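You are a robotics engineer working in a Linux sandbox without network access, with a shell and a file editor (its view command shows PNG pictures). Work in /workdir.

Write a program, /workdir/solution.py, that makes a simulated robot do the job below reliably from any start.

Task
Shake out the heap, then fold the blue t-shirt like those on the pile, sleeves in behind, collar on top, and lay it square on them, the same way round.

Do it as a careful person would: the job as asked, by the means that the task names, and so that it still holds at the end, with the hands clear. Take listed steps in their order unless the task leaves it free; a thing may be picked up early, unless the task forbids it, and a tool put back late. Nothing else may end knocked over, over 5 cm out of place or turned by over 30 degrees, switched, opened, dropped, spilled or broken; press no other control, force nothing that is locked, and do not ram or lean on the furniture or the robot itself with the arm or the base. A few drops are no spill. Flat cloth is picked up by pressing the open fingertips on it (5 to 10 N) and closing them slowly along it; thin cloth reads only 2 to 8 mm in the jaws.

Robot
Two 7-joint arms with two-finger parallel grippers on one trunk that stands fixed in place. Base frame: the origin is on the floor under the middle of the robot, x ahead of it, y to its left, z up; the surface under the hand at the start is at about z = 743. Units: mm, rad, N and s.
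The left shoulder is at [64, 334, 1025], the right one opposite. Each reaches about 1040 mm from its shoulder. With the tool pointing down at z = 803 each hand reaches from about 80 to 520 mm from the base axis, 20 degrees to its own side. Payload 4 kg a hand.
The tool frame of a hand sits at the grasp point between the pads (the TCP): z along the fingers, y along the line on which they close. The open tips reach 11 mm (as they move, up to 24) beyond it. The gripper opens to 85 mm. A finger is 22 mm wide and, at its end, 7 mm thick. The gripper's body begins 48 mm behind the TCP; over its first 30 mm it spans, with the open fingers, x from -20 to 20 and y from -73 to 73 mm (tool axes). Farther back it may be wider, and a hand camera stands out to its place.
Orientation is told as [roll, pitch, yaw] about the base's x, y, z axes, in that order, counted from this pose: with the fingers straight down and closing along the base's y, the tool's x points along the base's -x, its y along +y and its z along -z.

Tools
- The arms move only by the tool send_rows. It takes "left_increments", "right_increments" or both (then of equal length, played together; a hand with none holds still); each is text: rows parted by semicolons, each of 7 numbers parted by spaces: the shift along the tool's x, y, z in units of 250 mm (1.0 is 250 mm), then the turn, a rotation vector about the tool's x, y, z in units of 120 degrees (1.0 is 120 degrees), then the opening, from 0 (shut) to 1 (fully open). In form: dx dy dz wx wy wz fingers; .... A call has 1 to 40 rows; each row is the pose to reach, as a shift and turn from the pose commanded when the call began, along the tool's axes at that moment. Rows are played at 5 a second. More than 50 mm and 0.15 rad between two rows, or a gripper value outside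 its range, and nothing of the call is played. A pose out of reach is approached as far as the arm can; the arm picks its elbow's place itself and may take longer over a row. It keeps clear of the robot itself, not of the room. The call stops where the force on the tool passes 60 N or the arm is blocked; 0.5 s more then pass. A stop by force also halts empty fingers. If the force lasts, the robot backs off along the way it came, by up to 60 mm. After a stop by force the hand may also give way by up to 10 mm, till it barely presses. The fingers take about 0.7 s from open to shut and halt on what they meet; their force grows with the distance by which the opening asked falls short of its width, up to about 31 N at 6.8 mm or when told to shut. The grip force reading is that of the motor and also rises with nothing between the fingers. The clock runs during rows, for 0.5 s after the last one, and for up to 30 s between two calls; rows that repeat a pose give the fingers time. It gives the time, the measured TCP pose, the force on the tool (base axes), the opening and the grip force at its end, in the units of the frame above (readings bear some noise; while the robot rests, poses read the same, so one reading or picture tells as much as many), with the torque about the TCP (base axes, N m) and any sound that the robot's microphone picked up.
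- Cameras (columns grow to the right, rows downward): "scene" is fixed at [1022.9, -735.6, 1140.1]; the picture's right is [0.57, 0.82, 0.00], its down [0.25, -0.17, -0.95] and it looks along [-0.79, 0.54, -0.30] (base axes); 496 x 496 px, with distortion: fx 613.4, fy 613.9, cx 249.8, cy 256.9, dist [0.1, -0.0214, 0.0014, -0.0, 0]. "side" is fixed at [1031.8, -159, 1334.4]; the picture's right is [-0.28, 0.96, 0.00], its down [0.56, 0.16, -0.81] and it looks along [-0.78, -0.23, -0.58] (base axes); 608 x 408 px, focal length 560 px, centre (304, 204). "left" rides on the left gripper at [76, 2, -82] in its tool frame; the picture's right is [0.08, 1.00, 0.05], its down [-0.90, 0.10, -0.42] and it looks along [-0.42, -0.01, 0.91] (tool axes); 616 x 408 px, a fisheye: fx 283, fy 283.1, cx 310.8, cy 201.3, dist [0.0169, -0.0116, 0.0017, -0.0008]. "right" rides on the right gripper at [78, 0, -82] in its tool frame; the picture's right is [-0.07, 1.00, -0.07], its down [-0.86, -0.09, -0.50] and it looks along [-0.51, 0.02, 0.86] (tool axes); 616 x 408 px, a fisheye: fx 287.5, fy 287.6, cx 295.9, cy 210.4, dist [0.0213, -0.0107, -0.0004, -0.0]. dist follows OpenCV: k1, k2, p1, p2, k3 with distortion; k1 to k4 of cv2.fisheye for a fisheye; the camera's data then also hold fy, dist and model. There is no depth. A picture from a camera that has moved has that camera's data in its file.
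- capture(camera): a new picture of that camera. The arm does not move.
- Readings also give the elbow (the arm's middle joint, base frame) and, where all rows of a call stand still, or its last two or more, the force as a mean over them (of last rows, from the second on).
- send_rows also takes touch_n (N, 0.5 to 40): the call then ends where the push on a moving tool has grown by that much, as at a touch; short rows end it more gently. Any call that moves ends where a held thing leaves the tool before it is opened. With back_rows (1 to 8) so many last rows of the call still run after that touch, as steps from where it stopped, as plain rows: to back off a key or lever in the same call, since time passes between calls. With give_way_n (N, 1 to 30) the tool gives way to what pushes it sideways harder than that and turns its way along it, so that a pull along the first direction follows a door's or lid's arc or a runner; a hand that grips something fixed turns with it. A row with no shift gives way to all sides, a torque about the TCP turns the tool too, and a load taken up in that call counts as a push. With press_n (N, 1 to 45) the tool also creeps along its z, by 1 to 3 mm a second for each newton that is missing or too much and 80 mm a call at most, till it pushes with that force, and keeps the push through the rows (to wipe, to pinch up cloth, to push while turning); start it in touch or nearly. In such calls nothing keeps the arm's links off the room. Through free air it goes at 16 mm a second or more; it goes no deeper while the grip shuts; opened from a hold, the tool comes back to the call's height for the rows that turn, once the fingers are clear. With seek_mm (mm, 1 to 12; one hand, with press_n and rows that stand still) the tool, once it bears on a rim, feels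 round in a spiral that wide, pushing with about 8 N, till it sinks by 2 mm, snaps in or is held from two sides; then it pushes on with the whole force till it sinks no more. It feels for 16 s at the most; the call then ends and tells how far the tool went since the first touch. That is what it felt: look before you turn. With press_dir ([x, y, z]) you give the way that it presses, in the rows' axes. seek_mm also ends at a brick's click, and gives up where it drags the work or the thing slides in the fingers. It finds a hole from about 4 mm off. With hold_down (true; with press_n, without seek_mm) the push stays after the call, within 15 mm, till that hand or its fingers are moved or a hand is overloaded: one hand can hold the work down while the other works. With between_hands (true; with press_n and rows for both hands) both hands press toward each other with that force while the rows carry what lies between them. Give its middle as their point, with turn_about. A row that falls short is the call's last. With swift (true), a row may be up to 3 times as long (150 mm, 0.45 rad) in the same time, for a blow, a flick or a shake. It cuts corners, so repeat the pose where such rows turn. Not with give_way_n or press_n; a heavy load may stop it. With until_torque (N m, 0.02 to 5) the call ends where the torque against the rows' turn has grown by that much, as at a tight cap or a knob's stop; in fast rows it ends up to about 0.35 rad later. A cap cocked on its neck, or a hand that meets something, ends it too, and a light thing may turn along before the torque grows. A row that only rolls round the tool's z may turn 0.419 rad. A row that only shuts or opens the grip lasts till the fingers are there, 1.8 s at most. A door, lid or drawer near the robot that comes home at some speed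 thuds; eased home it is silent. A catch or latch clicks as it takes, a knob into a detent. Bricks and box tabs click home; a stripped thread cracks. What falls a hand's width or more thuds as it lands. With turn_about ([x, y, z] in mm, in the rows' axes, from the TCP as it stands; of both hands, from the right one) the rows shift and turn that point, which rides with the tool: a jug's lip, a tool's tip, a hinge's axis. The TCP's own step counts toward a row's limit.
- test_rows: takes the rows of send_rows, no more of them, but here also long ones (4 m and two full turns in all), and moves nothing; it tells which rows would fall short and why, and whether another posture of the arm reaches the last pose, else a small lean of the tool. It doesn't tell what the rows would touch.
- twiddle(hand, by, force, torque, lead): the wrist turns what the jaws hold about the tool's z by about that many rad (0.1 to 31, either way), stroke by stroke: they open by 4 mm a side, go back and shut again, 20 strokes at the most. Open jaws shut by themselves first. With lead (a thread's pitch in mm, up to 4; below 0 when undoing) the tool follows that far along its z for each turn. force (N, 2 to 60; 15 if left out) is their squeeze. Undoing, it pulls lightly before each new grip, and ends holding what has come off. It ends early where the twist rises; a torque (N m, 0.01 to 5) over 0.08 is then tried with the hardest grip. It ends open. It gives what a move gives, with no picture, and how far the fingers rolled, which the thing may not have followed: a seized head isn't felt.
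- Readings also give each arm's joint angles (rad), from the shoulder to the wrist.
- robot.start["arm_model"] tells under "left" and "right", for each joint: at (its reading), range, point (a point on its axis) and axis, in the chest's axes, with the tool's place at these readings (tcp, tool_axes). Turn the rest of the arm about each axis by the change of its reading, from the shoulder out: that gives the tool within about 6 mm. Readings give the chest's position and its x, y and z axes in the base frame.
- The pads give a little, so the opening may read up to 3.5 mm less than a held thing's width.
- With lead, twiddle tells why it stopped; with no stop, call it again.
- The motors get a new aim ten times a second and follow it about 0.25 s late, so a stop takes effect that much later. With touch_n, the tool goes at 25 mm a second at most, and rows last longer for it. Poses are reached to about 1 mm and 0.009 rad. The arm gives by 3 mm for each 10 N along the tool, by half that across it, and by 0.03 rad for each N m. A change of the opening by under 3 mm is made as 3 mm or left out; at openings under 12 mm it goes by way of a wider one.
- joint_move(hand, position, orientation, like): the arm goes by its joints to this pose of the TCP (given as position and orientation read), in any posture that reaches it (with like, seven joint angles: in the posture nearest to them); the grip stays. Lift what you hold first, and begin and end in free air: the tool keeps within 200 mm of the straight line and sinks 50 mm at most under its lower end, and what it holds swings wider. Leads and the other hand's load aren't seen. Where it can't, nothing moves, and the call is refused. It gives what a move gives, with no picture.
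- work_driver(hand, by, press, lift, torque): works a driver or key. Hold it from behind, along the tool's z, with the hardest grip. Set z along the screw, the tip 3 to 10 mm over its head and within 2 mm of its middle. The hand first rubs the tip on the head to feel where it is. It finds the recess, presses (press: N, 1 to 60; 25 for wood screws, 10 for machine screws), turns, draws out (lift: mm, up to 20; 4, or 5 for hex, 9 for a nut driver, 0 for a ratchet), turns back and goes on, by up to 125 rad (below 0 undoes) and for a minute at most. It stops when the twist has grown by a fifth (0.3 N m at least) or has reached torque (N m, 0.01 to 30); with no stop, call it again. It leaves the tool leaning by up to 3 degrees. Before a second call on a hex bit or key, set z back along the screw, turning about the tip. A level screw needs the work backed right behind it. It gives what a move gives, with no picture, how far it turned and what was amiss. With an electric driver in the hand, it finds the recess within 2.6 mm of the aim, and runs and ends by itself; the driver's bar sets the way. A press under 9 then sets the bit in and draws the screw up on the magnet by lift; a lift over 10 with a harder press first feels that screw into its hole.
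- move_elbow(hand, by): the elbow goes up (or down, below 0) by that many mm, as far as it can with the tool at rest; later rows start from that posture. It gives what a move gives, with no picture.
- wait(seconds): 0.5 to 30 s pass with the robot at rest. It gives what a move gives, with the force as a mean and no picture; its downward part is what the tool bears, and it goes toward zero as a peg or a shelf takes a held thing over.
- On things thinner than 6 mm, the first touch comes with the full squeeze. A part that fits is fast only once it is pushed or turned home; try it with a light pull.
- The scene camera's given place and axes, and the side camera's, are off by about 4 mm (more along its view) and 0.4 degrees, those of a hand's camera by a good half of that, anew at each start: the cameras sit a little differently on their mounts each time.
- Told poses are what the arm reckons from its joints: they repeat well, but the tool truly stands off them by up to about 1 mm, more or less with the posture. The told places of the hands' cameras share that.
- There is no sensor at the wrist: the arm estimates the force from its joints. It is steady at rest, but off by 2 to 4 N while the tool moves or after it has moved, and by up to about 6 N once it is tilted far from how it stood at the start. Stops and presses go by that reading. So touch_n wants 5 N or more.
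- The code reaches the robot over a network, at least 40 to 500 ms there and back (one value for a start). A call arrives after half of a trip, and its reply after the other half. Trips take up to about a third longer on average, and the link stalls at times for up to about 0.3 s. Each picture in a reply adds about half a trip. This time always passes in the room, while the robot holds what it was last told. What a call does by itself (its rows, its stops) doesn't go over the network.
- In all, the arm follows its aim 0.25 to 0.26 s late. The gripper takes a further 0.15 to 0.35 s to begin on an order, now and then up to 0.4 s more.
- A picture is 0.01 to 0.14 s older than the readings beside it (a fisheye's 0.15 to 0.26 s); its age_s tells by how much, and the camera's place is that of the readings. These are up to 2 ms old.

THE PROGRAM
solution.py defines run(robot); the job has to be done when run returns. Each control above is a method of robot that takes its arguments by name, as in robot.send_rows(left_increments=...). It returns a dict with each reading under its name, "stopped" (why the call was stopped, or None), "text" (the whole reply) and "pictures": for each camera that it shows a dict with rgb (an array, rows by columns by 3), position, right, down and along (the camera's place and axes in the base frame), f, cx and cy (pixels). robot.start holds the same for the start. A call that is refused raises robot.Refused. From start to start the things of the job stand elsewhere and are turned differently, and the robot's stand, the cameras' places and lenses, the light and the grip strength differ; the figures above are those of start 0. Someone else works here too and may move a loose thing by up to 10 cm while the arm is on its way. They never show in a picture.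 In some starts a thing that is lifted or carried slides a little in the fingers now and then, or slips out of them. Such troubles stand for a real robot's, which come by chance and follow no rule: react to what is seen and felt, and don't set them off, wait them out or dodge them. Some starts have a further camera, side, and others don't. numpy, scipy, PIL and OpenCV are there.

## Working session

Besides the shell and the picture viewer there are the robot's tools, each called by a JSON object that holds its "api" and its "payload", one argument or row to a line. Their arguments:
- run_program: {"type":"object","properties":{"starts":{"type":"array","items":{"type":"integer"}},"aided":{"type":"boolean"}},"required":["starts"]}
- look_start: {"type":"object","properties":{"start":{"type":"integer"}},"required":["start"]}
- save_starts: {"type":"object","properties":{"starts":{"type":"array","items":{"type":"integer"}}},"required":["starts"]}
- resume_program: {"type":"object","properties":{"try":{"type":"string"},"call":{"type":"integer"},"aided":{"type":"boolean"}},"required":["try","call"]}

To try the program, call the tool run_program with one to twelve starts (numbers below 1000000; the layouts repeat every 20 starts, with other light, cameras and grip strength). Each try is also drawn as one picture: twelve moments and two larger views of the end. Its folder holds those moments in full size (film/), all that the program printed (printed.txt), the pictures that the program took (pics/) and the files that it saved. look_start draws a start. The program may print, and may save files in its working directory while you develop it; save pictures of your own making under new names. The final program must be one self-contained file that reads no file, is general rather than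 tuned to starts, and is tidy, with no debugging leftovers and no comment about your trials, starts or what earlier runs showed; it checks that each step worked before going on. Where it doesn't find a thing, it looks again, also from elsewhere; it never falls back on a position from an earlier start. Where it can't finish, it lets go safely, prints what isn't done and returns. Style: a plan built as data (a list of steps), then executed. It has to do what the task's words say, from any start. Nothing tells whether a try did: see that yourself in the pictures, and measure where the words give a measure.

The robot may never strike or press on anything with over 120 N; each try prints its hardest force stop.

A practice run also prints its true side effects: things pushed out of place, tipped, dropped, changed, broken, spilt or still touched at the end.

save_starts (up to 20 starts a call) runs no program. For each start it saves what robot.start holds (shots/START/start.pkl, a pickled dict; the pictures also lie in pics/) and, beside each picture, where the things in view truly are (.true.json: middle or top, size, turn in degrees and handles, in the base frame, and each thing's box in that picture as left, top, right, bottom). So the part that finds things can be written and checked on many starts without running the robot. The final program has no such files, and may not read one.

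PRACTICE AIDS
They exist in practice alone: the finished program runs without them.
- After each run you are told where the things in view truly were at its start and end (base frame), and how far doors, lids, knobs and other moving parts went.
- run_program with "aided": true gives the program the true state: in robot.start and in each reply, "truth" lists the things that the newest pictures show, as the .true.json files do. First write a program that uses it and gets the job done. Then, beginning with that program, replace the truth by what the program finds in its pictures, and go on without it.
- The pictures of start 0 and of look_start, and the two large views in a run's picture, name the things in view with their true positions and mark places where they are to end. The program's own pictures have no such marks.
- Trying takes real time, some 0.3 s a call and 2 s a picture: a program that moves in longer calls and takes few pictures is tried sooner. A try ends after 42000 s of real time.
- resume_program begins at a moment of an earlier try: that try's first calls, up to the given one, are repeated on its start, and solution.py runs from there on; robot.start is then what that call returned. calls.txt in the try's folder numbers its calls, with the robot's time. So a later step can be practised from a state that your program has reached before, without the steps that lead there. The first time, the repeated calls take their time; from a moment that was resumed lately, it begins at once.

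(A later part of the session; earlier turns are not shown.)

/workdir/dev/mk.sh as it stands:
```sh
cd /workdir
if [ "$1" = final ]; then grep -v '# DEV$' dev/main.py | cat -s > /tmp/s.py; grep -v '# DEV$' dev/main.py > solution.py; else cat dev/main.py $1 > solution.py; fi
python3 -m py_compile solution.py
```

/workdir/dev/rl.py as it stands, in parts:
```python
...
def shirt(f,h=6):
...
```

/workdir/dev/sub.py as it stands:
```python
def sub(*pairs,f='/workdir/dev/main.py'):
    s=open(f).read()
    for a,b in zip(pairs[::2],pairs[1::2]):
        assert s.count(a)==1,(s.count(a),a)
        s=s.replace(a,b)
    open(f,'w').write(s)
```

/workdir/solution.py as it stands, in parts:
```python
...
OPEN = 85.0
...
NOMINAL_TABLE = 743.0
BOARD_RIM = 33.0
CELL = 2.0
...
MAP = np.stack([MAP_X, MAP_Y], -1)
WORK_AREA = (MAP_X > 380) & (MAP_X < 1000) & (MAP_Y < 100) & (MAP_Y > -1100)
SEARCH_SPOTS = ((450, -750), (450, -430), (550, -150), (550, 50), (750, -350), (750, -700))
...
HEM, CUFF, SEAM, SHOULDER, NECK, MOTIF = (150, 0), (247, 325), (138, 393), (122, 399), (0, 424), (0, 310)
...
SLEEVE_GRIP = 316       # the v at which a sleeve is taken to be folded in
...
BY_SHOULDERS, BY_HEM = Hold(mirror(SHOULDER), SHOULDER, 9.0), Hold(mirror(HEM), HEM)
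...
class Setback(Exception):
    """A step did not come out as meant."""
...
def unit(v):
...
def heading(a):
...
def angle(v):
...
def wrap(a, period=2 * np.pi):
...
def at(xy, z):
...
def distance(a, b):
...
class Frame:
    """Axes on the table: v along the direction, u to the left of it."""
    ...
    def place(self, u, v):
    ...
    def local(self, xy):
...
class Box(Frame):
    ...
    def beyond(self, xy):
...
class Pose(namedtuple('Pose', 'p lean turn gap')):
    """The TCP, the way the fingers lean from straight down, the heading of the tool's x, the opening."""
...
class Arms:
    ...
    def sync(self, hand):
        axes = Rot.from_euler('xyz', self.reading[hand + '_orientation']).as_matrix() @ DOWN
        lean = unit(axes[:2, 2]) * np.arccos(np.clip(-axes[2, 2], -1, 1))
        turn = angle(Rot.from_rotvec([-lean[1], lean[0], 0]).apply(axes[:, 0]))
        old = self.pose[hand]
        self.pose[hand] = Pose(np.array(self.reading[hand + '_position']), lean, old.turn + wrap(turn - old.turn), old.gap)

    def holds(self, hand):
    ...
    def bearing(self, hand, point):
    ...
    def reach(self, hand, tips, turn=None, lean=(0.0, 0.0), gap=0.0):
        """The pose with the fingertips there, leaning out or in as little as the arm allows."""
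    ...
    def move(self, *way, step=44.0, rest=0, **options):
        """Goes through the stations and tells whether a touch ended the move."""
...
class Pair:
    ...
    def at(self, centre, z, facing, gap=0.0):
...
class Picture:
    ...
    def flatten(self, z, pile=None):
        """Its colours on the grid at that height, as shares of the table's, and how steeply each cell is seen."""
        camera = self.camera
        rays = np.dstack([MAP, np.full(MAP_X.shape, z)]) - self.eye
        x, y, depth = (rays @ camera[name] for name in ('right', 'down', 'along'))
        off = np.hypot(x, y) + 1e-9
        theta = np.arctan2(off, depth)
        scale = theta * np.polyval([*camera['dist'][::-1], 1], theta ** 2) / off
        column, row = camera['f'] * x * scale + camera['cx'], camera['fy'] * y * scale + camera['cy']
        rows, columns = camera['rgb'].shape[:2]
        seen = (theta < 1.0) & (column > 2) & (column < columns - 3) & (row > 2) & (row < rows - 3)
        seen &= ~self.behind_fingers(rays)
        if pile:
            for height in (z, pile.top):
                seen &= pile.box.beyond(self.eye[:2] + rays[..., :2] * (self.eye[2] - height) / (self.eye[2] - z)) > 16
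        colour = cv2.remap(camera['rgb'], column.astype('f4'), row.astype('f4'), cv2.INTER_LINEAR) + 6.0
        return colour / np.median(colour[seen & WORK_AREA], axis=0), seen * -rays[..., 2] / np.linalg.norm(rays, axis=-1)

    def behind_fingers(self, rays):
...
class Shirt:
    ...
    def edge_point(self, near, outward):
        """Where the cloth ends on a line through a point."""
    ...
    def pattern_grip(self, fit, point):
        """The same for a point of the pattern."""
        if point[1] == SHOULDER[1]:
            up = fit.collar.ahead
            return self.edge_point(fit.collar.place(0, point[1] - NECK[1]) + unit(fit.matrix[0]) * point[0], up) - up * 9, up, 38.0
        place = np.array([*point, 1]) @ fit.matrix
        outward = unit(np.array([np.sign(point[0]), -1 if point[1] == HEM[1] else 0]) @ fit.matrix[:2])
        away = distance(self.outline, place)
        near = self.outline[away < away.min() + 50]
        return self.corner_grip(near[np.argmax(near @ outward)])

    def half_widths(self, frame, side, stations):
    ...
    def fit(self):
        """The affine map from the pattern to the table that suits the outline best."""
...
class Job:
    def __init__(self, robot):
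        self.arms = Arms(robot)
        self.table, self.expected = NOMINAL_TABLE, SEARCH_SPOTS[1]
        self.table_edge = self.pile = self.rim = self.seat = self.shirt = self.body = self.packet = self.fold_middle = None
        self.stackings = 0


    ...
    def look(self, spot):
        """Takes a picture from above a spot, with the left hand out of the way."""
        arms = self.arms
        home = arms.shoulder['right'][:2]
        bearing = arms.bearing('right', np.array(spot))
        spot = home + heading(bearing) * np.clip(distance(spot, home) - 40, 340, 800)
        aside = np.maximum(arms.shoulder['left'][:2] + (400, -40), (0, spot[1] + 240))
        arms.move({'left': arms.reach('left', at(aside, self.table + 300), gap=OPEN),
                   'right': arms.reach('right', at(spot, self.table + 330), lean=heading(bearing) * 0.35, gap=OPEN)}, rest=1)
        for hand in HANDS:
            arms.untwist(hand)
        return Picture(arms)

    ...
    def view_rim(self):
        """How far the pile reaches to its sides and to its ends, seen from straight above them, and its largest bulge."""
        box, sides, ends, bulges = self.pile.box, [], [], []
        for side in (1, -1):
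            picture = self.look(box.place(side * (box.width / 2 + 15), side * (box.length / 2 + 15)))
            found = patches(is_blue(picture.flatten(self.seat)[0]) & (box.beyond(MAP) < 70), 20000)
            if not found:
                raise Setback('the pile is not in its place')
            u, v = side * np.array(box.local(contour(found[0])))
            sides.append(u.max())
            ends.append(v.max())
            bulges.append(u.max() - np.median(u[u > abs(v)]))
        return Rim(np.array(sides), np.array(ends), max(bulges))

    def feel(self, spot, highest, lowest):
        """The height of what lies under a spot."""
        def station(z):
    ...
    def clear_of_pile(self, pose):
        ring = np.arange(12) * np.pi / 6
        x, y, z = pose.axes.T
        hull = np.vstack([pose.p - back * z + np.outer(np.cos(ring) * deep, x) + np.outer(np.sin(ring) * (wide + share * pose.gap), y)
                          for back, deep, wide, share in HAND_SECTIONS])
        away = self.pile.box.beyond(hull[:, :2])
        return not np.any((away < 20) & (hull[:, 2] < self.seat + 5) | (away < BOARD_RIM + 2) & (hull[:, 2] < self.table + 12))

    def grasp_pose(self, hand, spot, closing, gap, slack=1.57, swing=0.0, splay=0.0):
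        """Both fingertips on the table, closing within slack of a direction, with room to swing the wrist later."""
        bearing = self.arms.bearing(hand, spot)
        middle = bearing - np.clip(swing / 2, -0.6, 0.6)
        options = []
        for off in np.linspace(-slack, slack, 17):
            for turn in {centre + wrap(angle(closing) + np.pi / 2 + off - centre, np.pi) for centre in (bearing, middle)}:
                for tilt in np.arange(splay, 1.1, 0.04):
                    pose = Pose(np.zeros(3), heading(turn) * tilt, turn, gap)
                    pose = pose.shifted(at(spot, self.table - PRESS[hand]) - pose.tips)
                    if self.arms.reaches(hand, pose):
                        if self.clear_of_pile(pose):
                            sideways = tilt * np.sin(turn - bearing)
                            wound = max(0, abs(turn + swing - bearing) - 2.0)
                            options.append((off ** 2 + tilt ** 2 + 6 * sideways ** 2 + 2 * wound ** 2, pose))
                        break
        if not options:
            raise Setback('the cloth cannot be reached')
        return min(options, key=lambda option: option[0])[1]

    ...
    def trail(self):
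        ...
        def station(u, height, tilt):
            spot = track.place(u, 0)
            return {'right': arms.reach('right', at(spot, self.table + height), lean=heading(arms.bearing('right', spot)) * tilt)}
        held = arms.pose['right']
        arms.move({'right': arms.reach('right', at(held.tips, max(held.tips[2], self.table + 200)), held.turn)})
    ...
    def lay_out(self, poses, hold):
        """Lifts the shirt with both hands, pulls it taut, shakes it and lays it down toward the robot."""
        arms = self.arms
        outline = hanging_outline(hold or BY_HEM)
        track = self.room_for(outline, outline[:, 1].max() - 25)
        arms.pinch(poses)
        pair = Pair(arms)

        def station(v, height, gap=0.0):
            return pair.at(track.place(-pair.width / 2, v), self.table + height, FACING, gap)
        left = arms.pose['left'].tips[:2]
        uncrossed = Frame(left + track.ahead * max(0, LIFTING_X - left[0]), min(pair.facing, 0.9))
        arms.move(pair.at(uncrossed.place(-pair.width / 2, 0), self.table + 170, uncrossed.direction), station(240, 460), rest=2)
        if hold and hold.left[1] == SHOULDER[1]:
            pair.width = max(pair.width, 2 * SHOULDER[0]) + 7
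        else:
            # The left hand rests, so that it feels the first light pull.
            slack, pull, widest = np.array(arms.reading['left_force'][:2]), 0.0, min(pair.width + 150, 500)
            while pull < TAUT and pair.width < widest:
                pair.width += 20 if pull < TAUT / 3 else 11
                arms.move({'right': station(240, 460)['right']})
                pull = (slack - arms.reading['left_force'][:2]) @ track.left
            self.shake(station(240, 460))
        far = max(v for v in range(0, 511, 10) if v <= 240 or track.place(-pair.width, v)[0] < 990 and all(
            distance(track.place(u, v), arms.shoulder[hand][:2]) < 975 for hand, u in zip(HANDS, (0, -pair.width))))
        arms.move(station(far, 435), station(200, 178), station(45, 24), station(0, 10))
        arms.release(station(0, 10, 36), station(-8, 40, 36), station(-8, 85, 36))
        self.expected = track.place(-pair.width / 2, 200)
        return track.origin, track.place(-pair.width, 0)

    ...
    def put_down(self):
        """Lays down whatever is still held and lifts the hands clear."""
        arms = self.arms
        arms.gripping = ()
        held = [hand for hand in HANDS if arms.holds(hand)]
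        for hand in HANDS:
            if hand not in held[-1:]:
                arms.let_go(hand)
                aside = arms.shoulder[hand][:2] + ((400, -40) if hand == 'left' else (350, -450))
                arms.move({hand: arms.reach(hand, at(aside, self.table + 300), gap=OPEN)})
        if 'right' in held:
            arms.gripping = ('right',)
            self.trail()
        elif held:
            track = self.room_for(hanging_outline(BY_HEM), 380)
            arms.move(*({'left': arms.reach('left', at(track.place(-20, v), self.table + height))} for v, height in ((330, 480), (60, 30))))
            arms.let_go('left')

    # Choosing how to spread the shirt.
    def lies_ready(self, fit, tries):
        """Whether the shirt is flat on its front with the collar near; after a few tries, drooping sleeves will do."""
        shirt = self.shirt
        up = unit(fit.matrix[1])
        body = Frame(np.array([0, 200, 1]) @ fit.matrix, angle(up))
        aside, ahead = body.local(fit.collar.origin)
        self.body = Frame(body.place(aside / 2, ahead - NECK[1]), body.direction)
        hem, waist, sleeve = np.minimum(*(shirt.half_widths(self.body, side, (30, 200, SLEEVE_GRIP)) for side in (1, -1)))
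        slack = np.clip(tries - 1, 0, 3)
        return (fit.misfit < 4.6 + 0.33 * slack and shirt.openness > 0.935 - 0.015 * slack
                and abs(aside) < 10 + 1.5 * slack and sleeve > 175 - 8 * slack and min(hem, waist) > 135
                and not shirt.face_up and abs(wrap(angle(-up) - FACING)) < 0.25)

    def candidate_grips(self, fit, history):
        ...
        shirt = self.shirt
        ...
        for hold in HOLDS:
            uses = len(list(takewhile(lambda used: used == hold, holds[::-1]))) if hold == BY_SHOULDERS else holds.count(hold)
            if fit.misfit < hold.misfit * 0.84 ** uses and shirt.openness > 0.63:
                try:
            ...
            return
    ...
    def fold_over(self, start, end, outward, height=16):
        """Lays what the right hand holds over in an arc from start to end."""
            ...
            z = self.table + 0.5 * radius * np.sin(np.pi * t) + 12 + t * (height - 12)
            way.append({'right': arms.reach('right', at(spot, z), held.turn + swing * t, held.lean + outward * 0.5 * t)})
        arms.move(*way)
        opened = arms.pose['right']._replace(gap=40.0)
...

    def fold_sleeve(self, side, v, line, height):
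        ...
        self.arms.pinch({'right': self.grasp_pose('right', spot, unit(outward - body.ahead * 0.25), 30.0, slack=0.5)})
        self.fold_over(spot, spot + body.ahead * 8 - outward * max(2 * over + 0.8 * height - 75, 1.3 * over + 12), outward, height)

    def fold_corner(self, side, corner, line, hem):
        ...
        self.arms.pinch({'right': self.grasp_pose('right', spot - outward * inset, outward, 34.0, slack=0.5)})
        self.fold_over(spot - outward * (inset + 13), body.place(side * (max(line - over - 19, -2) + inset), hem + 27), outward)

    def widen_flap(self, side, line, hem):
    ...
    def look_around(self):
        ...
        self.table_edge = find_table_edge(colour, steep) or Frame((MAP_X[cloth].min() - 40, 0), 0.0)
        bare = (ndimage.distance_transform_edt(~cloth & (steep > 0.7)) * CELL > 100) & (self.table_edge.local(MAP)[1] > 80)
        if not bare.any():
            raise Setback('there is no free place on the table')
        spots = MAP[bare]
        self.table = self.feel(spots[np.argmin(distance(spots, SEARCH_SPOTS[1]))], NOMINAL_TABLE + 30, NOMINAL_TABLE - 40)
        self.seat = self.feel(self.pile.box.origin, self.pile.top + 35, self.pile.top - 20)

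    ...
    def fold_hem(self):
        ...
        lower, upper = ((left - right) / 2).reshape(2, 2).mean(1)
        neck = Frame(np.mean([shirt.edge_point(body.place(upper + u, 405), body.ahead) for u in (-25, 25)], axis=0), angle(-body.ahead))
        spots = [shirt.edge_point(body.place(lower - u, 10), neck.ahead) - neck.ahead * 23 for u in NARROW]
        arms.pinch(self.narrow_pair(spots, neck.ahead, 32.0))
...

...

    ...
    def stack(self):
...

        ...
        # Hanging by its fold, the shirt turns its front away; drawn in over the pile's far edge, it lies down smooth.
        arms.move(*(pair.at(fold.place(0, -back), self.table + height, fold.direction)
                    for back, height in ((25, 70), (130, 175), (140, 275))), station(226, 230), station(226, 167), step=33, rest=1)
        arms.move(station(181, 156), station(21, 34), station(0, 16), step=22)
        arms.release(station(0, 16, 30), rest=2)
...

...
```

```bash
cd /workdir/dev && cat > /tmp/e.py <<'E'
from sub import sub
sub("""        self.pose[hand] = Pose(np.array(self.reading[hand + '_position']), lean, old.turn + wrap(turn - old.turn), old.gap)
""","""        place = np.array(self.reading[hand + '_position'])
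        self.pose[hand] = Pose(place, lean, old.turn + wrap(turn - old.turn), old.gap)
""")
sub("""        return colour / np.median(colour[seen & WORK_AREA], axis=0), seen * -rays[..., 2] / np.linalg.norm(rays, axis=-1)
""","""        steep = seen * -rays[..., 2] / np.linalg.norm(rays, axis=-1)
        return colour / np.median(colour[seen & WORK_AREA], axis=0), steep
""")
sub("""            return self.edge_point(fit.collar.place(0, point[1] - NECK[1]) + unit(fit.matrix[0]) * point[0], up) - up * 9, up, 38.0
""","""            place = fit.collar.place(0, point[1] - NECK[1]) + unit(fit.matrix[0]) * point[0]
            return self.edge_point(place, up) - up * 9, up, 38.0
""")
sub("""        self.table_edge = self.pile = self.rim = self.seat = self.shirt = self.body = self.packet = self.fold_middle = None
""","""        self.table_edge = self.pile = self.rim = self.seat = None
        self.shirt = self.body = self.packet = self.fold_middle = None
""")
sub("""        arms.move({'left': arms.reach('left', at(aside, self.table + 300), gap=OPEN),
                   'right': arms.reach('right', at(spot, self.table + 330), lean=heading(bearing) * 0.35, gap=OPEN)}, rest=1)
""","""        left = arms.reach('left', at(aside, self.table + 300), gap=OPEN)
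        right = arms.reach('right', at(spot, self.table + 330), lean=heading(bearing) * 0.35, gap=OPEN)
        arms.move({'left': left, 'right': right}, rest=1)
""")
sub('"""How far the pile reaches to its sides and to its ends, seen from straight above them, and its largest bulge."""',
    '"""How far the pile reaches to its sides and ends, seen from straight above them, and its largest bulge."""')
sub("""        hull = np.vstack([pose.p - back * z + np.outer(np.cos(ring) * deep, x) + np.outer(np.sin(ring) * (wide + share * pose.gap), y)
""","""        hull = np.vstack([pose.p - back * z + np.outer(np.cos(ring) * deep, x)
                          + np.outer(np.sin(ring) * (wide + share * pose.gap), y)
""")
sub("""        away = self.pile.box.beyond(hull[:, :2])
        return not np.any((away < 20) & (hull[:, 2] < self.seat + 5) | (away < BOARD_RIM + 2) & (hull[:, 2] < self.table + 12))
""","""        away, height = self.pile.box.beyond(hull[:, :2]), hull[:, 2]
        return not np.any((away < 20) & (height < self.seat + 5) | (away < BOARD_RIM + 2) & (height < self.table + 12))
""")
sub("""            for turn in {centre + wrap(angle(closing) + np.pi / 2 + off - centre, np.pi) for centre in (bearing, middle)}:
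""","""            for turn in {near + wrap(angle(closing) + np.pi / 2 + off - near, np.pi) for near in (bearing, middle)}:
""")
sub("""            return {'right': arms.reach('right', at(spot, self.table + height), lean=heading(arms.bearing('right', spot)) * tilt)}
""","""            lean = heading(arms.bearing('right', spot)) * tilt
            return {'right': arms.reach('right', at(spot, self.table + height), lean=lean)}
""")
sub("""        arms.move(pair.at(uncrossed.place(-pair.width / 2, 0), self.table + 170, uncrossed.direction), station(240, 460), rest=2)
""","""        arms.move(pair.at(uncrossed.place(-pair.width / 2, 0), self.table + 170, uncrossed.direction),
                  station(240, 460), rest=2)
""")
sub("""            arms.move(*({'left': arms.reach('left', at(track.place(-20, v), self.table + height))} for v, height in ((330, 480), (60, 30))))
""","""            arms.move(*({'left': arms.reach('left', at(track.place(-20, v), self.table + height))}
                        for v, height in ((330, 480), (60, 30))))
""")
sub("""        hem, waist, sleeve = np.minimum(*(shirt.half_widths(self.body, side, (30, 200, SLEEVE_GRIP)) for side in (1, -1)))
""","""        halves = [shirt.half_widths(self.body, side, (30, 200, SLEEVE_GRIP)) for side in (1, -1)]
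        hem, waist, sleeve = np.minimum(*halves)
""")
sub("""            uses = len(list(takewhile(lambda used: used == hold, holds[::-1]))) if hold == BY_SHOULDERS else holds.count(hold)
""","""            in_a_row = len(list(takewhile(lambda used: used == hold, holds[::-1])))
            uses = in_a_row if hold == BY_SHOULDERS else holds.count(hold)
""")
sub("""            way.append({'right': arms.reach('right', at(spot, z), held.turn + swing * t, held.lean + outward * 0.5 * t)})
""","""            way.append({'right': arms.reach('right', at(spot, z), held.turn + swing * t, held.lean + outward * t / 2)})
""")
sub("""        self.fold_over(spot, spot + body.ahead * 8 - outward * max(2 * over + 0.8 * height - 75, 1.3 * over + 12), outward, height)
""","""        travel = max(2 * over + 0.8 * height - 75, 1.3 * over + 12)
        self.fold_over(spot, spot + body.ahead * 8 - outward * travel, outward, height)
""")
sub("""        self.fold_over(spot - outward * (inset + 13), body.place(side * (max(line - over - 19, -2) + inset), hem + 27), outward)
""","""        end = body.place(side * (max(line - over - 19, -2) + inset), hem + 27)
        self.fold_over(spot - outward * (inset + 13), end, outward)
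""")
sub("""        bare = (ndimage.distance_transform_edt(~cloth & (steep > 0.7)) * CELL > 100) & (self.table_edge.local(MAP)[1] > 80)
        if not bare.any():
            raise Setback('there is no free place on the table')
        spots = MAP[bare]
        self.table = self.feel(spots[np.argmin(distance(spots, SEARCH_SPOTS[1]))], NOMINAL_TABLE + 30, NOMINAL_TABLE - 40)
""","""        room = ndimage.distance_transform_edt(~cloth & (steep > 0.7)) * CELL
        free = MAP[(room > 100) & (self.table_edge.local(MAP)[1] > 80)]
        if not len(free):
            raise Setback('there is no free place on the table')
        self.table = self.feel(free[np.argmin(distance(free, SEARCH_SPOTS[1]))], NOMINAL_TABLE + 30, NOMINAL_TABLE - 40)
""")
sub("""        neck = Frame(np.mean([shirt.edge_point(body.place(upper + u, 405), body.ahead) for u in (-25, 25)], axis=0), angle(-body.ahead))
""","""        collar = [shirt.edge_point(body.place(upper + u, 405), body.ahead) for u in (-25, 25)]
        neck = Frame(np.mean(collar, axis=0), angle(-body.ahead))
""")
sub("""        arms.move(*(pair.at(fold.place(0, -back), self.table + height, fold.direction)
                    for back, height in ((25, 70), (130, 175), (140, 275))), station(226, 230), station(226, 167), step=33, rest=1)
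""","""        lift = [pair.at(fold.place(0, -back), self.table + height, fold.direction)
                for back, height in ((25, 70), (130, 175), (140, 275))]
        arms.move(*lift, station(226, 230), station(226, 167), step=33, rest=1)
""")
E
PYTHONPATH=. python3 /tmp/e.py; cd ..; sh dev/mk.sh final; awk 'length>120{print FILENAME":"FNR": "$0}' solution.py; timeout 500 python3 dev/fake.py 11 8 2>&1 | tail -5; grep -n '#' solution.py | cut -c1-150; python3 - <<'E'
import re
s=open('/workdir/solution.py').read()
print([m.start() for m in re.finditer(r'\n\n\n\n',s)], [s[m.start()-60:m.end()+30] for m in re.finditer(r'\n\n\n    ',s)])
print(s[:900])
E
```

```text
11 The shirt lies folded on the pile.
8 The shirt lies folded on the pile.
17:# The robot.
23:THINNEST = 0.3          # shut jaws read more than this when they hold cloth,
24:FIRM = 1.1              # more than this when they hold enough of it to lift the shirt,
25:ALL_LAYERS = 5.7        # and more than this when they hold every layer of the folded shirt
26:NEAREST_X = 355.0       # the left hand stays this far ahead, clear of the right arm,
27:LIFTING_X = 490.0       # and goes out this far as it rises
28:SPLAY = 0.55            # the left hand leans away by this much where the hands work close together,
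29:NARROW = (49, -67)      # and at the closest they stand this far to the left of the cloth's middle
30:TAUT = 1.8              # the pull, in N, of cloth stretched between the hands
31:PRESS = {'left': 4.5, 'right': 1.8}     # fingertips are aimed this far into the table for a pinch,
32:SKIM = PRESS['right'] + 7               # and this much higher to pass over the shirt where it lies flat
33:# Sections of a hand: distance behind the TCP, half depth, half width when shut, share of the opening.
37:# The table, and the grid onto which pictures are mapped.
46:# The shirt: u runs to the right of its middle as seen from the front, v up from the hem.
50:SLEEVE_GRIP = 316       # the v at which a sleeve is taken to be folded in
51:TAPER = 13.0            # the hem is folded in by this much more, so that its flaps stay shut when it hangs
52:FACING = 0.5            # cloth is laid out along this heading, so the left hand reaches both its ends
59:# Where the left and the right hand may take a shirt whose outline misses the pattern by no more than misfit.
60:# The first hold lays it on its front with the collar near; the others bring an earlier one into reach.
61:# A hold that was used before is used again only on a better fit.
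81:# ---------------------------------------------------------------- geometry
146:# ---------------------------------------------------------------- arms
316:                # The slight twist keeps a row from waiting for the fingers.
363:# ---------------------------------------------------------------- pictures
586:# ---------------------------------------------------------------- the job
597:    # Looking.
686:    # Taking hold and laying down.
776:            # The left hand rests, so that it feels the first light pull.
837:    # Choosing how to spread the shirt.
887:    # Folding.
946:        # The left hand leans out over its side and gathers more cloth, so it stands farther in and nearer to the fold.
951:    # The steps of the plan.
990:            # Turning the shirt over rolls its collar, which one more laying puts right.
1085:        # Leaning a little more, the left hand keeps the flap on its side shut.
1092:        # Hanging by its fold, the shirt turns its front away; drawn in over the pile's far edge, it lies down smooth.
1125:# What is to be done, by which action with which arguments, to which step a setback leads back,
1126:# and until what time on the robot's clock, in s, going back is worth it.
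[] ['.packet = self.fold_middle = None\n        self.stackings = 0\n\n\n    # Looking.\n\n    def look(self,']
"""Shakes out a t-shirt, folds it like those on the pile and lays it square on them.

The heap is shaken and spread until its outline is that of a shirt lying on its front.
The sleeves are folded onto its back and the hem up to the collar; held by that fold, it is turned over
onto the pile. Each step is checked in a picture, and one that went wrong leads back to an earlier one.
Lengths are in mm and angles in rad, in the base frame.
"""
from collections import namedtuple
from itertools import permutations, takewhile

import cv2
import numpy as np
from scipy import ndimage
from scipy.spatial import cKDTree
from scipy.spatial.transform import Rotation as Rot

# The robot.
HANDS = ('left', 'right')
UP = np.array([0.0, 0.0, 1.0])
DOWN = np.diag([-1.0, 1.0, -1.0])
UPPER_ARM, FOREARM, WRIST = 420.8, 314.4, 309.5
OPEN = 85.0
THINNEST = 0.3          # shut jaws read more than this when they hold
```

```bash
cd /workdir/dev && cat > /tmp/e.py <<'E'
from sub import sub
sub("""        self.count = 0  # DEV

""","""        self.count = 0  # DEV
""")
E
PYTHONPATH=. python3 /tmp/e.py; cd ..; sh dev/mk.sh final; cp solution.py dev/final_046.py; md5sum solution.py; ls runs/045_start240 runs/045_start240/pics | head -40; head -5 runs/045_start240/calls.txt | cut -c1-300
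```

```text
f7ca28fff4fae4964c545322a1c3974b  solution.py
runs/045_start240:
all01.pkl
calls.txt
film
film.png
log.txt
map02.pkl
map03.pkl
map04.pkl
map05.pkl
map06.pkl
map07.pkl
map08.pkl
map09.pkl
map10.pkl
map11.pkl
map12.pkl
map13.pkl
pics
printed.txt
rim14.pkl
rim16.pkl
solution.py
top15.pkl

runs/045_start240/pics:
000_left.json
000_left.png
000_right.json
000_right.png
000_scene.json
000_scene.png
000_side.json
000_side.png
003_right.json
003_right.png
005_right.json
005_right.png
008_right.json
008_right.png
1 6.0 s send_rows
2 6.1 s capture
3 8.4 s send_rows
4 8.6 s capture
5 11.1 s send_rows
```

{"api": "run_program", "payload": {
  "starts": [260,261,262,263,264,265,266,267,268,269,270,271]
}}

```text
start 260: the simulator could not run this start; take another

start 261: the program ran to its end; ended at 582 s after 261 calls; force stops 0; side effects: none; picture: runs/046_start261/film.png
truly, at the start (base frame, mm): blue t-shirt middle [537.0, -413.0, 763.0], its own corners (two of the hem, then the upper outer ends) [[504.0, -471.0, 737.0], [596.0, -463.0, 737.0], [629.0, -439.0, 736.0], [446.0, -437.0, 736.0]], the middle of its top edge [580.0, -321.0, 737.0], 20% lying open; folded blue t-shirt middle [578.0, -69.0, 774.0], turned -60.0 degrees; folded blue t-shirt middle [583.0, -68.0, 753.0], turned -62.0 degrees; pile board middle [580.0, -65.0, 739.0], turned -61.0 degrees
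truly, at the end (base frame, mm): blue t-shirt middle [572.0, -74.0, 799.0], its own corners (two of the hem, then the upper outer ends) [[611.0, -21.0, 796.0], [659.0, -30.0, 792.0], [616.0, -90.0, 804.0], [577.0, -67.0, 810.0]], the middle of its top edge [677.0, -20.0, 786.0], 26% lying open; folded blue t-shirt middle [578.0, -69.0, 774.0], turned -60.0 degrees; folded blue t-shirt middle [583.0, -68.0, 753.0], turned -62.0 degrees; pile board middle [580.0, -65.0, 739.0], turned -61.0 degrees
The shirt lies folded on the pile.

start 262: the program ran to its end; ended at 504 s after 261 calls; force stops 0; side effects: none; picture: runs/046_start262/film.png
truly, at the start (base frame, mm): blue t-shirt middle [566.0, -388.0, 761.0], its own corners (two of the hem, then the upper outer ends) [[555.0, -453.0, 735.0], [638.0, -415.0, 735.0], [662.0, -382.0, 734.0], [489.0, -441.0, 734.0]], the middle of its top edge [577.0, -287.0, 735.0], 20% lying open; folded blue t-shirt middle [555.0, -16.0, 773.0], turned -78.0 degrees; folded blue t-shirt middle [564.0, -6.0, 751.0], turned -80.0 degrees; pile board middle [558.0, -12.0, 737.0], turned -79.0 degrees
truly, at the end (base frame, mm): blue t-shirt middle [543.0, -20.0, 798.0], its own corners (two of the hem, then the upper outer ends) [[620.0, 44.0, 787.0], [626.0, -41.0, 795.0], [592.0, 8.0, 792.0], [546.0, -19.0, 803.0]], the middle of its top edge [650.0, -1.0, 784.0], 27% lying open; folded blue t-shirt middle [555.0, -16.0, 773.0], turned -78.0 degrees; folded blue t-shirt middle [564.0, -6.0, 751.0], turned -80.0 degrees; pile board middle [558.0, -12.0, 737.0], turned -79.0 degrees
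The shirt lies folded on the pile.

start 263: the program ran to its end; ended at 480 s after 278 calls; force stops 0; side effects: none; picture: runs/046_start263/film.png
truly, at the start (base frame, mm): blue t-shirt middle [595.0, -310.0, 775.0], its own corners (two of the hem, then the upper outer ends) [[620.0, -249.0, 749.0], [530.0, -268.0, 749.0], [500.0, -295.0, 749.0], [681.0, -275.0, 749.0]], the middle of its top edge [563.0, -406.0, 749.0], 20% lying open; folded blue t-shirt middle [594.0, -33.0, 787.0], turned -54.0 degrees; folded blue t-shirt middle [599.0, -31.0, 765.0], turned -55.0 degrees; pile board middle [596.0, -29.0, 751.0], turned -54.0 degrees
truly, at the end (base frame, mm): blue t-shirt middle [582.0, -42.0, 811.0], its own corners (two of the hem, then the upper outer ends) [[627.0, 52.0, 800.0], [677.0, -30.0, 810.0], [584.0, 19.0, 806.0], [588.0, -44.0, 807.0]], the middle of its top edge [681.0, 15.0, 799.0], 28% lying open; folded blue t-shirt middle [594.0, -33.0, 787.0], turned -54.0 degrees; folded blue t-shirt middle [599.0, -31.0, 765.0], turned -55.0 degrees; pile board middle [596.0, -29.0, 751.0], turned -54.0 degrees
The shirt lies folded on the pile.

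start 264: the program ran to its end; ended at 448 s after 214 calls; force stops 0; side effects: none; picture: runs/046_start264/film.png
truly, at the start (base frame, mm): blue t-shirt middle [545.0, -377.0, 758.0], its own corners (two of the hem, then the upper outer ends) [[564.0, -315.0, 732.0], [476.0, -342.0, 732.0], [449.0, -372.0, 732.0], [628.0, -335.0, 732.0]], the middle of its top edge [522.0, -477.0, 732.0], 20% lying open; folded blue t-shirt middle [541.0, -91.0, 770.0], turned -94.0 degrees; folded blue t-shirt middle [549.0, -93.0, 749.0], turned -95.0 degrees; pile board middle [545.0, -89.0, 735.0], turned -95.0 degrees
truly, at the end (base frame, mm): blue t-shirt middle [524.0, -86.0, 795.0], its own corners (two of the hem, then the upper outer ends) [[601.0, -62.0, 788.0], [573.0, -99.0, 798.0], [572.0, -59.0, 793.0], [544.0, -75.0, 797.0]], the middle of its top edge [646.0, -91.0, 782.0], 29% lying open; folded blue t-shirt middle [541.0, -91.0, 770.0], turned -94.0 degrees; folded blue t-shirt middle [549.0, -93.0, 749.0], turned -95.0 degrees; pile board middle [545.0, -89.0, 735.0], turned -95.0 degrees
The shirt lies folded on the pile.

start 265: the program ran to its end; ended at 445 s after 240 calls; force stops 0; side effects: none; picture: runs/046_start265/film.png
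truly, at the start (base frame, mm): blue t-shirt middle [576.0, -355.0, 760.0], its own corners (two of the hem, then the upper outer ends) [[580.0, -289.0, 734.0], [501.0, -336.0, 734.0], [481.0, -371.0, 733.0], [647.0, -295.0, 733.0]], the middle of its top edge [576.0, -457.0, 734.0], 20% lying open; folded blue t-shirt middle [536.0, -59.0, 771.0], turned -62.0 degrees; folded blue t-shirt middle [542.0, -57.0, 750.0], turned -64.0 degrees; pile board middle [538.0, -54.0, 736.0], turned -63.0 degrees
truly, at the end (base frame, mm): blue t-shirt middle [528.0, -65.0, 798.0], its own corners (two of the hem, then the upper outer ends) [[613.0, -8.0, 794.0], [632.0, -31.0, 791.0], [524.0, -62.0, 793.0], [530.0, -94.0, 813.0]], the middle of its top edge [619.0, -2.0, 790.0], 26% lying open; folded blue t-shirt middle [536.0, -59.0, 771.0], turned -62.0 degrees; folded blue t-shirt middle [542.0, -57.0, 750.0], turned -64.0 degrees; pile board middle [538.0, -54.0, 736.0], turned -63.0 degrees
The shirt lies folded on the pile.

start 266: the simulator could not run this start; take another

start 267: the simulator could not run this start; take another

start 268: the program ran to its end; ended at 635 s after 308 calls; force stops 0; side effects: none; picture: runs/046_start268/film.png
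truly, at the start (base frame, mm): blue t-shirt middle [525.0, -437.0, 768.0], its own corners (two of the hem, then the upper outer ends) [[518.0, -502.0, 742.0], [599.0, -459.0, 742.0], [620.0, -425.0, 742.0], [451.0, -494.0, 742.0]], the middle of its top edge [529.0, -335.0, 742.0], 20% lying open; folded blue t-shirt middle [573.0, -104.0, 780.0], turned -76.0 degrees; folded blue t-shirt middle [581.0, -97.0, 759.0], turned -78.0 degrees; pile board middle [576.0, -100.0, 745.0], turned -77.0 degrees
truly, at the end (base frame, mm): blue t-shirt middle [564.0, -105.0, 803.0], its own corners (two of the hem, then the upper outer ends) [[661.0, -20.0, 795.0], [690.0, -146.0, 805.0], [599.0, -56.0, 803.0], [583.0, -151.0, 805.0]], the middle of its top edge [671.0, -78.0, 795.0], 28% lying open; folded blue t-shirt middle [573.0, -104.0, 780.0], turned -76.0 degrees; folded blue t-shirt middle [581.0, -97.0, 759.0], turned -78.0 degrees; pile board middle [576.0, -100.0, 745.0], turned -77.0 degrees
The shirt lies folded on the pile.

start 269: the program ran to its end; ended at 576 s after 311 calls; force stops 0; side effects: none; picture: runs/046_start269/film.png
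truly, at the start (base frame, mm): blue t-shirt middle [550.0, -344.0, 771.0], its own corners (two of the hem, then the upper outer ends) [[501.0, -300.0, 745.0], [489.0, -391.0, 745.0], [504.0, -429.0, 744.0], [546.0, -251.0, 744.0]], the middle of its top edge [630.0, -407.0, 745.0], 20% lying open; folded blue t-shirt middle [576.0, -37.0, 782.0], turned -85.0 degrees; folded blue t-shirt middle [585.0, -33.0, 761.0], turned -87.0 degrees; pile board middle [579.0, -34.0, 747.0], turned -86.0 degrees
truly, at the end (base frame, mm): blue t-shirt middle [566.0, -39.0, 805.0], its own corners (two of the hem, then the upper outer ends) [[661.0, 16.0, 799.0], [661.0, -72.0, 810.0], [598.0, 5.0, 805.0], [563.0, -32.0, 820.0]], the middle of its top edge [679.0, -46.0, 795.0], 28% lying open; folded blue t-shirt middle [576.0, -37.0, 782.0], turned -85.0 degrees; folded blue t-shirt middle [585.0, -33.0, 761.0], turned -87.0 degrees; pile board middle [579.0, -34.0, 747.0], turned -86.0 degrees
The shirt lies folded on the pile.

start 270: the simulator could not run this start; take another

start 271: the program ran to its end; ended at 553 s after 256 calls; force stops 0; side effects: none; picture: runs/046_start271/film.png
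truly, at the start (base frame, mm): blue t-shirt middle [538.0, -435.0, 767.0], its own corners (two of the hem, then the upper outer ends) [[473.0, -428.0, 741.0], [516.0, -509.0, 741.0], [550.0, -530.0, 740.0], [481.0, -361.0, 740.0]], the middle of its top edge [640.0, -439.0, 741.0], 20% lying open; folded blue t-shirt middle [568.0, -150.0, 778.0], turned -97.0 degrees; folded blue t-shirt middle [576.0, -153.0, 757.0], turned -99.0 degrees; pile board middle [573.0, -148.0, 743.0], turned -98.0 degrees
truly, at the end (base frame, mm): blue t-shirt middle [558.0, -145.0, 803.0], its own corners (two of the hem, then the upper outer ends) [[660.0, -114.0, 807.0], [647.0, -186.0, 802.0], [549.0, -160.0, 793.0], [571.0, -164.0, 818.0]], the middle of its top edge [666.0, -151.0, 795.0], 26% lying open; folded blue t-shirt middle [568.0, -150.0, 778.0], turned -97.0 degrees; folded blue t-shirt middle [576.0, -153.0, 757.0], turned -99.0 degrees; pile board middle [573.0, -148.0, 743.0], turned -98.0 degrees
The shirt lies folded on the pile.
```

```bash
cd /workdir; ls -la --time-style=full-iso runs | tail -15; for s in 260 266 267 270; do ls -la --time-style=full-iso runs/046_start$s runs/046_start$s/* 2>&1 | tail -12; done; ls -la --time-style=full-iso runs/046_start268
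```

```text
drwxr-xr-x   4 agent agent  4096 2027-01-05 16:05:53.357150224 +0000 045_start254
drwxr-xr-x   4 agent agent  4096 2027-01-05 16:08:47.985156607 +0000 045_start256
drwxr-xr-x   4 agent agent  4096 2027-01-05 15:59:29.521136195 +0000 045_start258
drwxr-xr-x   4 agent agent  4096 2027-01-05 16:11:43.157163009 +0000 046_start260
drwxr-xr-x   4 agent agent  4096 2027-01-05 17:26:05.825326116 +0000 046_start261
drwxr-xr-x   4 agent agent  4096 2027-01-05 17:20:14.289313268 +0000 046_start262
drwxr-xr-x   4 agent agent  4096 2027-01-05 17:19:04.653310722 +0000 046_start263
drwxr-xr-x   4 agent agent  4096 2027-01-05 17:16:52.233305883 +0000 046_start264
drwxr-xr-x   4 agent agent  4096 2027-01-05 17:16:12.701304438 +0000 046_start265
drwxr-xr-x   4 agent agent  4096 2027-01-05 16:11:44.593163061 +0000 046_start266
drwxr-xr-x   4 agent agent  4096 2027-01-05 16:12:01.554511916 +0000 046_start267
drwxr-xr-x   4 agent agent  4096 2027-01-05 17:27:39.341329534 +0000 046_start268
drwxr-xr-x   4 agent agent  4096 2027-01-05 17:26:42.277327448 +0000 046_start269
drwxr-xr-x   4 agent agent  4096 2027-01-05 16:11:46.797163142 +0000 046_start270
drwxr-xr-x   4 agent agent  4096 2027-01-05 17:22:07.761317415 +0000 046_start271
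-rw-r--r-- 1 agent agent    277 1970-01-01 00:00:00.000000000 +0000 345_right.json
-rw-r--r-- 1 agent agent 306645 1970-01-01 00:00:00.000000000 +0000 345_right.png
-rw-r--r-- 1 agent agent    278 1970-01-01 00:00:00.000000000 +0000 347_right.json
-rw-r--r-- 1 agent agent 311493 1970-01-01 00:00:00.000000000 +0000 347_right.png
-rw-r--r-- 1 agent agent    277 1970-01-01 00:00:00.000000000 +0000 349_right.json
-rw-r--r-- 1 agent agent 301877 1970-01-01 00:00:00.000000000 +0000 349_right.png
-rw-r--r-- 1 agent agent    277 1970-01-01 00:00:00.000000000 +0000 352_right.json
-rw-r--r-- 1 agent agent 310925 1970-01-01 00:00:00.000000000 +0000 352_right.png
-rw-r--r-- 1 agent agent    277 1970-01-01 00:00:00.000000000 +0000 354_right.json
-rw-r--r-- 1 agent agent 304108 1970-01-01 00:00:00.000000000 +0000 354_right.png
-rw-r--r-- 1 agent agent    277 1970-01-01 00:00:00.000000000 +0000 356_right.json
-rw-r--r-- 1 agent agent 298844 1970-01-01 00:00:00.000000000 +0000 356_right.png
-rw-r--r-- 1 agent agent    277 1970-01-01 00:00:00.000000000 +0000 323_right.json
-rw-r--r-- 1 agent agent 295224 1970-01-01 00:00:00.000000000 +0000 323_right.png
-rw-r--r-- 1 agent agent    276 1970-01-01 00:00:00.000000000 +0000 340_right.json
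-rw-r--r-- 1 agent agent 311467 1970-01-01 00:00:00.000000000 +0000 340_right.png
-rw-r--r-- 1 agent agent    280 1970-01-01 00:00:00.000000000 +0000 342_right.json
-rw-r--r-- 1 agent agent 309175 1970-01-01 00:00:00.000000000 +0000 342_right.png
-rw-r--r-- 1 agent agent    278 1970-01-01 00:00:00.000000000 +0000 344_right.json
-rw-r--r-- 1 agent agent 304946 1970-01-01 00:00:00.000000000 +0000 344_right.png
-rw-r--r-- 1 agent agent    278 1970-01-01 00:00:00.000000000 +0000 346_right.json
-rw-r--r-- 1 agent agent 312090 1970-01-01 00:00:00.000000000 +0000 346_right.png
-rw-r--r-- 1 agent agent    277 1970-01-01 00:00:00.000000000 +0000 348_right.json
-rw-r--r-- 1 agent agent 301142 1970-01-01 00:00:00.000000000 +0000 348_right.png
-rw-r--r-- 1 agent agent    277 1970-01-01 00:00:00.000000000 +0000 335_right.json
-rw-r--r-- 1 agent agent 290029 1970-01-01 00:00:00.000000000 +0000 335_right.png
-rw-r--r-- 1 agent agent    278 1970-01-01 00:00:00.000000000 +0000 345_right.json
-rw-r--r-- 1 agent agent 275493 1970-01-01 00:00:00.000000000 +0000 345_right.png
-rw-r--r-- 1 agent agent    275 1970-01-01 00:00:00.000000000 +0000 347_right.json
-rw-r--r-- 1 agent agent 285759 1970-01-01 00:00:00.000000000 +0000 347_right.png
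-rw-r--r-- 1 agent agent    278 1970-01-01 00:00:00.000000000 +0000 349_right.json
-rw-r--r-- 1 agent agent 285884 1970-01-01 00:00:00.000000000 +0000 349_right.png
-rw-r--r-- 1 agent agent    277 1970-01-01 00:00:00.000000000 +0000 351_right.json
-rw-r--r-- 1 agent agent 297495 1970-01-01 00:00:00.000000000 +0000 351_right.png
-rw-r--r-- 1 agent agent    271 1970-01-01 00:00:00.000000000 +0000 353_right.json
-rw-r--r-- 1 agent agent 287730 1970-01-01 00:00:00.000000000 +0000 353_right.png
-rw-r--r-- 1 agent agent    279 1970-01-01 00:00:00.000000000 +0000 374_right.json
-rw-r--r-- 1 agent agent 352662 1970-01-01 00:00:00.000000000 +0000 374_right.png
-rw-r--r-- 1 agent agent    280 1970-01-01 00:00:00.000000000 +0000 376_right.json
-rw-r--r-- 1 agent agent 350439 1970-01-01 00:00:00.000000000 +0000 376_right.png
-rw-r--r-- 1 agent agent    277 1970-01-01 00:00:00.000000000 +0000 378_right.json
-rw-r--r-- 1 agent agent 345656 1970-01-01 00:00:00.000000000 +0000 378_right.png
-rw-r--r-- 1 agent agent    276 1970-01-01 00:00:00.000000000 +0000 380_right.json
-rw-r--r-- 1 agent agent 353472 1970-01-01 00:00:00.000000000 +0000 380_right.png
-rw-r--r-- 1 agent agent    279 1970-01-01 00:00:00.000000000 +0000 382_right.json
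-rw-r--r-- 1 agent agent 351112 1970-01-01 00:00:00.000000000 +0000 382_right.png
-rw-r--r-- 1 agent agent    279 1970-01-01 00:00:00.000000000 +0000 384_right.json
-rw-r--r-- 1 agent agent 345536 1970-01-01 00:00:00.000000000 +0000 384_right.png
total 1112
drwxr-xr-x   4 agent agent    4096 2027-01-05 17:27:39.341329534 +0000 .
drwxr-xr-x 216 agent agent   12288 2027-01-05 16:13:18.321166487 +0000 ..
-rw-r--r--   1 agent agent    6464 1970-01-01 00:00:00.000000000 +0000 calls.txt
drwxr-xr-x   2 agent agent    4096 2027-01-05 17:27:39.317329533 +0000 film
-rw-r--r--   1 agent agent 1029618 1970-01-01 00:00:00.000000000 +0000 film.png
drwxr-xr-x   2 agent agent   12288 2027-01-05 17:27:10.710199120 +0000 pics
-rw-r--r--   1 agent agent      35 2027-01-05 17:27:10.773328490 +0000 printed.txt
-rw-r--r--   1 agent agent   57466 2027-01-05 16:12:32.971934914 +0000 solution.py
```

```bash
cd /workdir && for s in 260 266 267 270; do echo == $s; ls -la --time-style=full-iso runs/046_start$s; cat runs/046_start$s/printed.txt; tail -4 runs/046_start$s/calls.txt; ls runs/046_start$s/film | tail -3; done; df -h /workdir; du -sh runs; cat runs/046_start260/pics/356_right.json
```

```text
== 260
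total 108
drwxr-xr-x   4 agent agent  4096 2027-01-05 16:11:43.157163009 +0000 .
drwxr-xr-x 216 agent agent 12288 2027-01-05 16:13:18.321166487 +0000 ..
drwxr-xr-x   2 agent agent 20480 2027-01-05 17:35:30.696719808 +0000 .link
drwxr-xr-x   2 agent agent  4096 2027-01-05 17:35:29.943758073 +0000 pics
-rw-r--r--   1 agent agent   145 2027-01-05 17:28:03.617856156 +0000 printed.txt
-rw-r--r--   1 agent agent 57466 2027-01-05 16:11:42.767126486 +0000 solution.py
Could not spread the shirt on its front: the shirt is not in the fingers.
Could not spread the shirt on its front: the fingers missed the cloth.
== 266
total 104
drwxr-xr-x   4 agent agent  4096 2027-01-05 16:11:44.593163061 +0000 .
drwxr-xr-x 216 agent agent 12288 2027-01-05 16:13:18.321166487 +0000 ..
drwxr-xr-x   2 agent agent 20480 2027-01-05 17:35:25.644250189 +0000 .link
drwxr-xr-x   2 agent agent  4096 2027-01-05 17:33:28.886567369 +0000 pics
-rw-r--r--   1 agent agent    87 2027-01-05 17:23:48.357321092 +0000 printed.txt
-rw-r--r--   1 agent agent 57466 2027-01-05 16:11:44.263165827 +0000 solution.py
Could not see that it lies square and flat: the shirt does not lie square on the pile.
== 267
total 108
drwxr-xr-x   4 agent agent  4096 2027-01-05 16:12:01.554511916 +0000 .
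drwxr-xr-x 216 agent agent 12288 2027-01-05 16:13:18.321166487 +0000 ..
drwxr-xr-x   2 agent agent 20480 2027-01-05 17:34:32.382429874 +0000 .link
drwxr-xr-x   2 agent agent  4096 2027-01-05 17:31:28.903393400 +0000 pics
-rw-r--r--   1 agent agent    74 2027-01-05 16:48:05.016080514 +0000 printed.txt
-rw-r--r--   1 agent agent 57466 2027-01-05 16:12:01.166560319 +0000 solution.py
Could not spread the shirt on its front: the shirt is not in the fingers.
== 270
total 112
drwxr-xr-x   4 agent agent  4096 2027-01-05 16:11:46.797163142 +0000 .
drwxr-xr-x 216 agent agent 12288 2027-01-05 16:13:18.321166487 +0000 ..
drwxr-xr-x   2 agent agent 20480 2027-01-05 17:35:28.367036797 +0000 .link
drwxr-xr-x   2 agent agent 12288 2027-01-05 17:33:44.174829747 +0000 pics
-rw-r--r--   1 agent agent    80 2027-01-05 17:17:08.869306491 +0000 printed.txt
-rw-r--r--   1 agent agent 57466 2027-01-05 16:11:46.426986388 +0000 solution.py
Could not see that it lies square and flat: the shirt sticks out over the pile.
Filesystem      Size  Used Avail Use% Mounted on
/dev/vda        252G   15G   67G  18% /
11G	runs
{"position": [524.4, -617.3, 1193.0], "right": [-0.4386, -0.8958, -0.0735], "down": [-0.8972, 0.4315, 0.0946], "along": [-0.053, 0.1075, -0.9928], "f": 302.3, "cx": 308.5, "cy": 200.8, "fy": 302.4, "dist": [0.0031, -0.0103, -0.0052, 0.0001], "model": "fisheye", "age_s": 0.243}tail: cannot open 'runs/046_start260/calls.txt' for reading: No such file or directory
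ls: cannot access 'runs/046_start260/film': No such file or directory
tail: cannot open 'runs/046_start266/calls.txt' for reading: No such file or directory
ls: cannot access 'runs/046_start266/film': No such file or directory
tail: cannot open 'runs/046_start267/calls.txt' for reading: No such file or directory
ls: cannot access 'runs/046_start267/film': No such file or directory
tail: cannot open 'runs/046_start270/calls.txt' for reading: No such file or directory
ls: cannot access 'runs/046_start270/film': No such file or directory
```

```bash
cd /workdir; for f in runs/*/log.txt; do echo $(grep -oE '^ +[0-9]+ R[0-9]+' $f | tail -1 | awk '{print substr($2,2),$1}') $f; done | sort -n -r | head -12; echo; for f in runs/*/calls.txt; do echo $(tail -1 $f) $f; done | sort -n -r | head -8; echo; for d in runs/*; do [ -f $d/calls.txt ] || echo $d; done; for s in 260 266 267 270; do ls runs/046_start$s/pics | tail -1; stat -c %y runs/046_start$s/pics; done; ps -eo pid,etime,rss,cmd | head -30; free -m
```

```text
8636 1632 runs/036_start129/log.txt
7595 1301 runs/036_start128/log.txt
6431 1271 runs/038_start156/log.txt
6273 1078 runs/036_start111/log.txt
6165 912 runs/036_start132/log.txt
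6107 950 runs/036_start130/log.txt
5912 1104 runs/038_start159/log.txt
5685 880 runs/016_start24/log.txt
5667 1170 runs/038_start149/log.txt
5647 1111 runs/038_start155/log.txt
5598 811 runs/036_start125/log.txt
5509 1062 runs/038_start143/log.txt

832 1632.0 s send_rows runs/036_start129/calls.txt
673 1300.9 s send_rows runs/036_start128/calls.txt
668 1270.8 s send_rows runs/038_start156/calls.txt
645 1169.9 s send_rows runs/038_start149/calls.txt
632 1104.3 s capture runs/038_start159/calls.txt
604 1062.5 s send_rows runs/038_start143/calls.txt
589 1077.8 s send_rows runs/036_start111/calls.txt
545 1029.5 s send_rows runs/038_start147/calls.txt

runs/002_start1
runs/046_start260
runs/046_start266
runs/046_start267
runs/046_start270
356_right.png
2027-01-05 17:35:29.943758073 +0000
348_right.png
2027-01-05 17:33:28.886567369 +0000
353_right.png
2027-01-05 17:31:28.903393400 +0000
384_right.png
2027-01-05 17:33:44.174829747 +0000
  PID     ELAPSED   RSS CMD
    1  1-06:47:05 14492 /process_api --firecracker-init --addr 0.0.0.0:2024 --max-ws-buffer-size 32768 --block-local-connections --log-vsock-port 5002 --control-vsock-port 5001 --listen-vsock-port 2024 --tcp-readiness-only --auth-required
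    2  1-06:47:05     0 [kthreadd]
    3  1-06:47:05     0 [pool_workqueue_release]
    4  1-06:47:05     0 [kworker/R-rcu_gp]
    5  1-06:47:05     0 [kworker/R-sync_wq]
    6  1-06:47:05     0 [kworker/R-kvfree_rcu_reclaim]
    7  1-06:47:05     0 [kworker/R-slub_flushwq]
    8  1-06:47:05     0 [kworker/R-netns]
   10  1-06:47:05     0 [kworker/0:0H-kblockd]
   13  1-06:47:05     0 [kworker/R-mm_percpu_wq]
   14  1-06:47:05     0 [ksoftirqd/0]
   15  1-06:47:05     0 [rcu_preempt]
   16  1-06:47:05     0 [rcu_exp_par_gp_kthread_worker/0]
   17  1-06:47:05     0 [rcu_exp_gp_kthread_worker]
   18  1-06:47:05     0 [migration/0]
   19  1-06:47:05     0 [kworker/R-vmap_drain]
   20  1-06:47:05     0 [kworker/R-vmap_drain_helpers]
   21  1-06:47:05     0 [cpuhp/0]
   22  1-06:47:05     0 [cpuhp/1]
   23  1-06:47:05     0 [migration/1]
   24  1-06:47:05     0 [ksoftirqd/1]
   26  1-06:47:05     0 [kworker/1:0H-kblockd]
   27  1-06:47:05     0 [kdevtmpfs]
   28  1-06:47:05     0 [kworker/R-inet_frag_wq]
   29  1-06:47:05     0 [rcu_tasks_kthread]
   30  1-06:47:05     0 [rcu_tasks_rude_kthread]
   31  1-06:47:05     0 [kworker/R-cgroup_pidlist_destroy]
   32  1-06:47:05     0 [kauditd]
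   33  1-06:47:05     0 [pr/ttyS0]
               total        used        free      shared  buff/cache   available
Mem:            3984         403        3586          13         236        3581
Swap:              0           0           0
```

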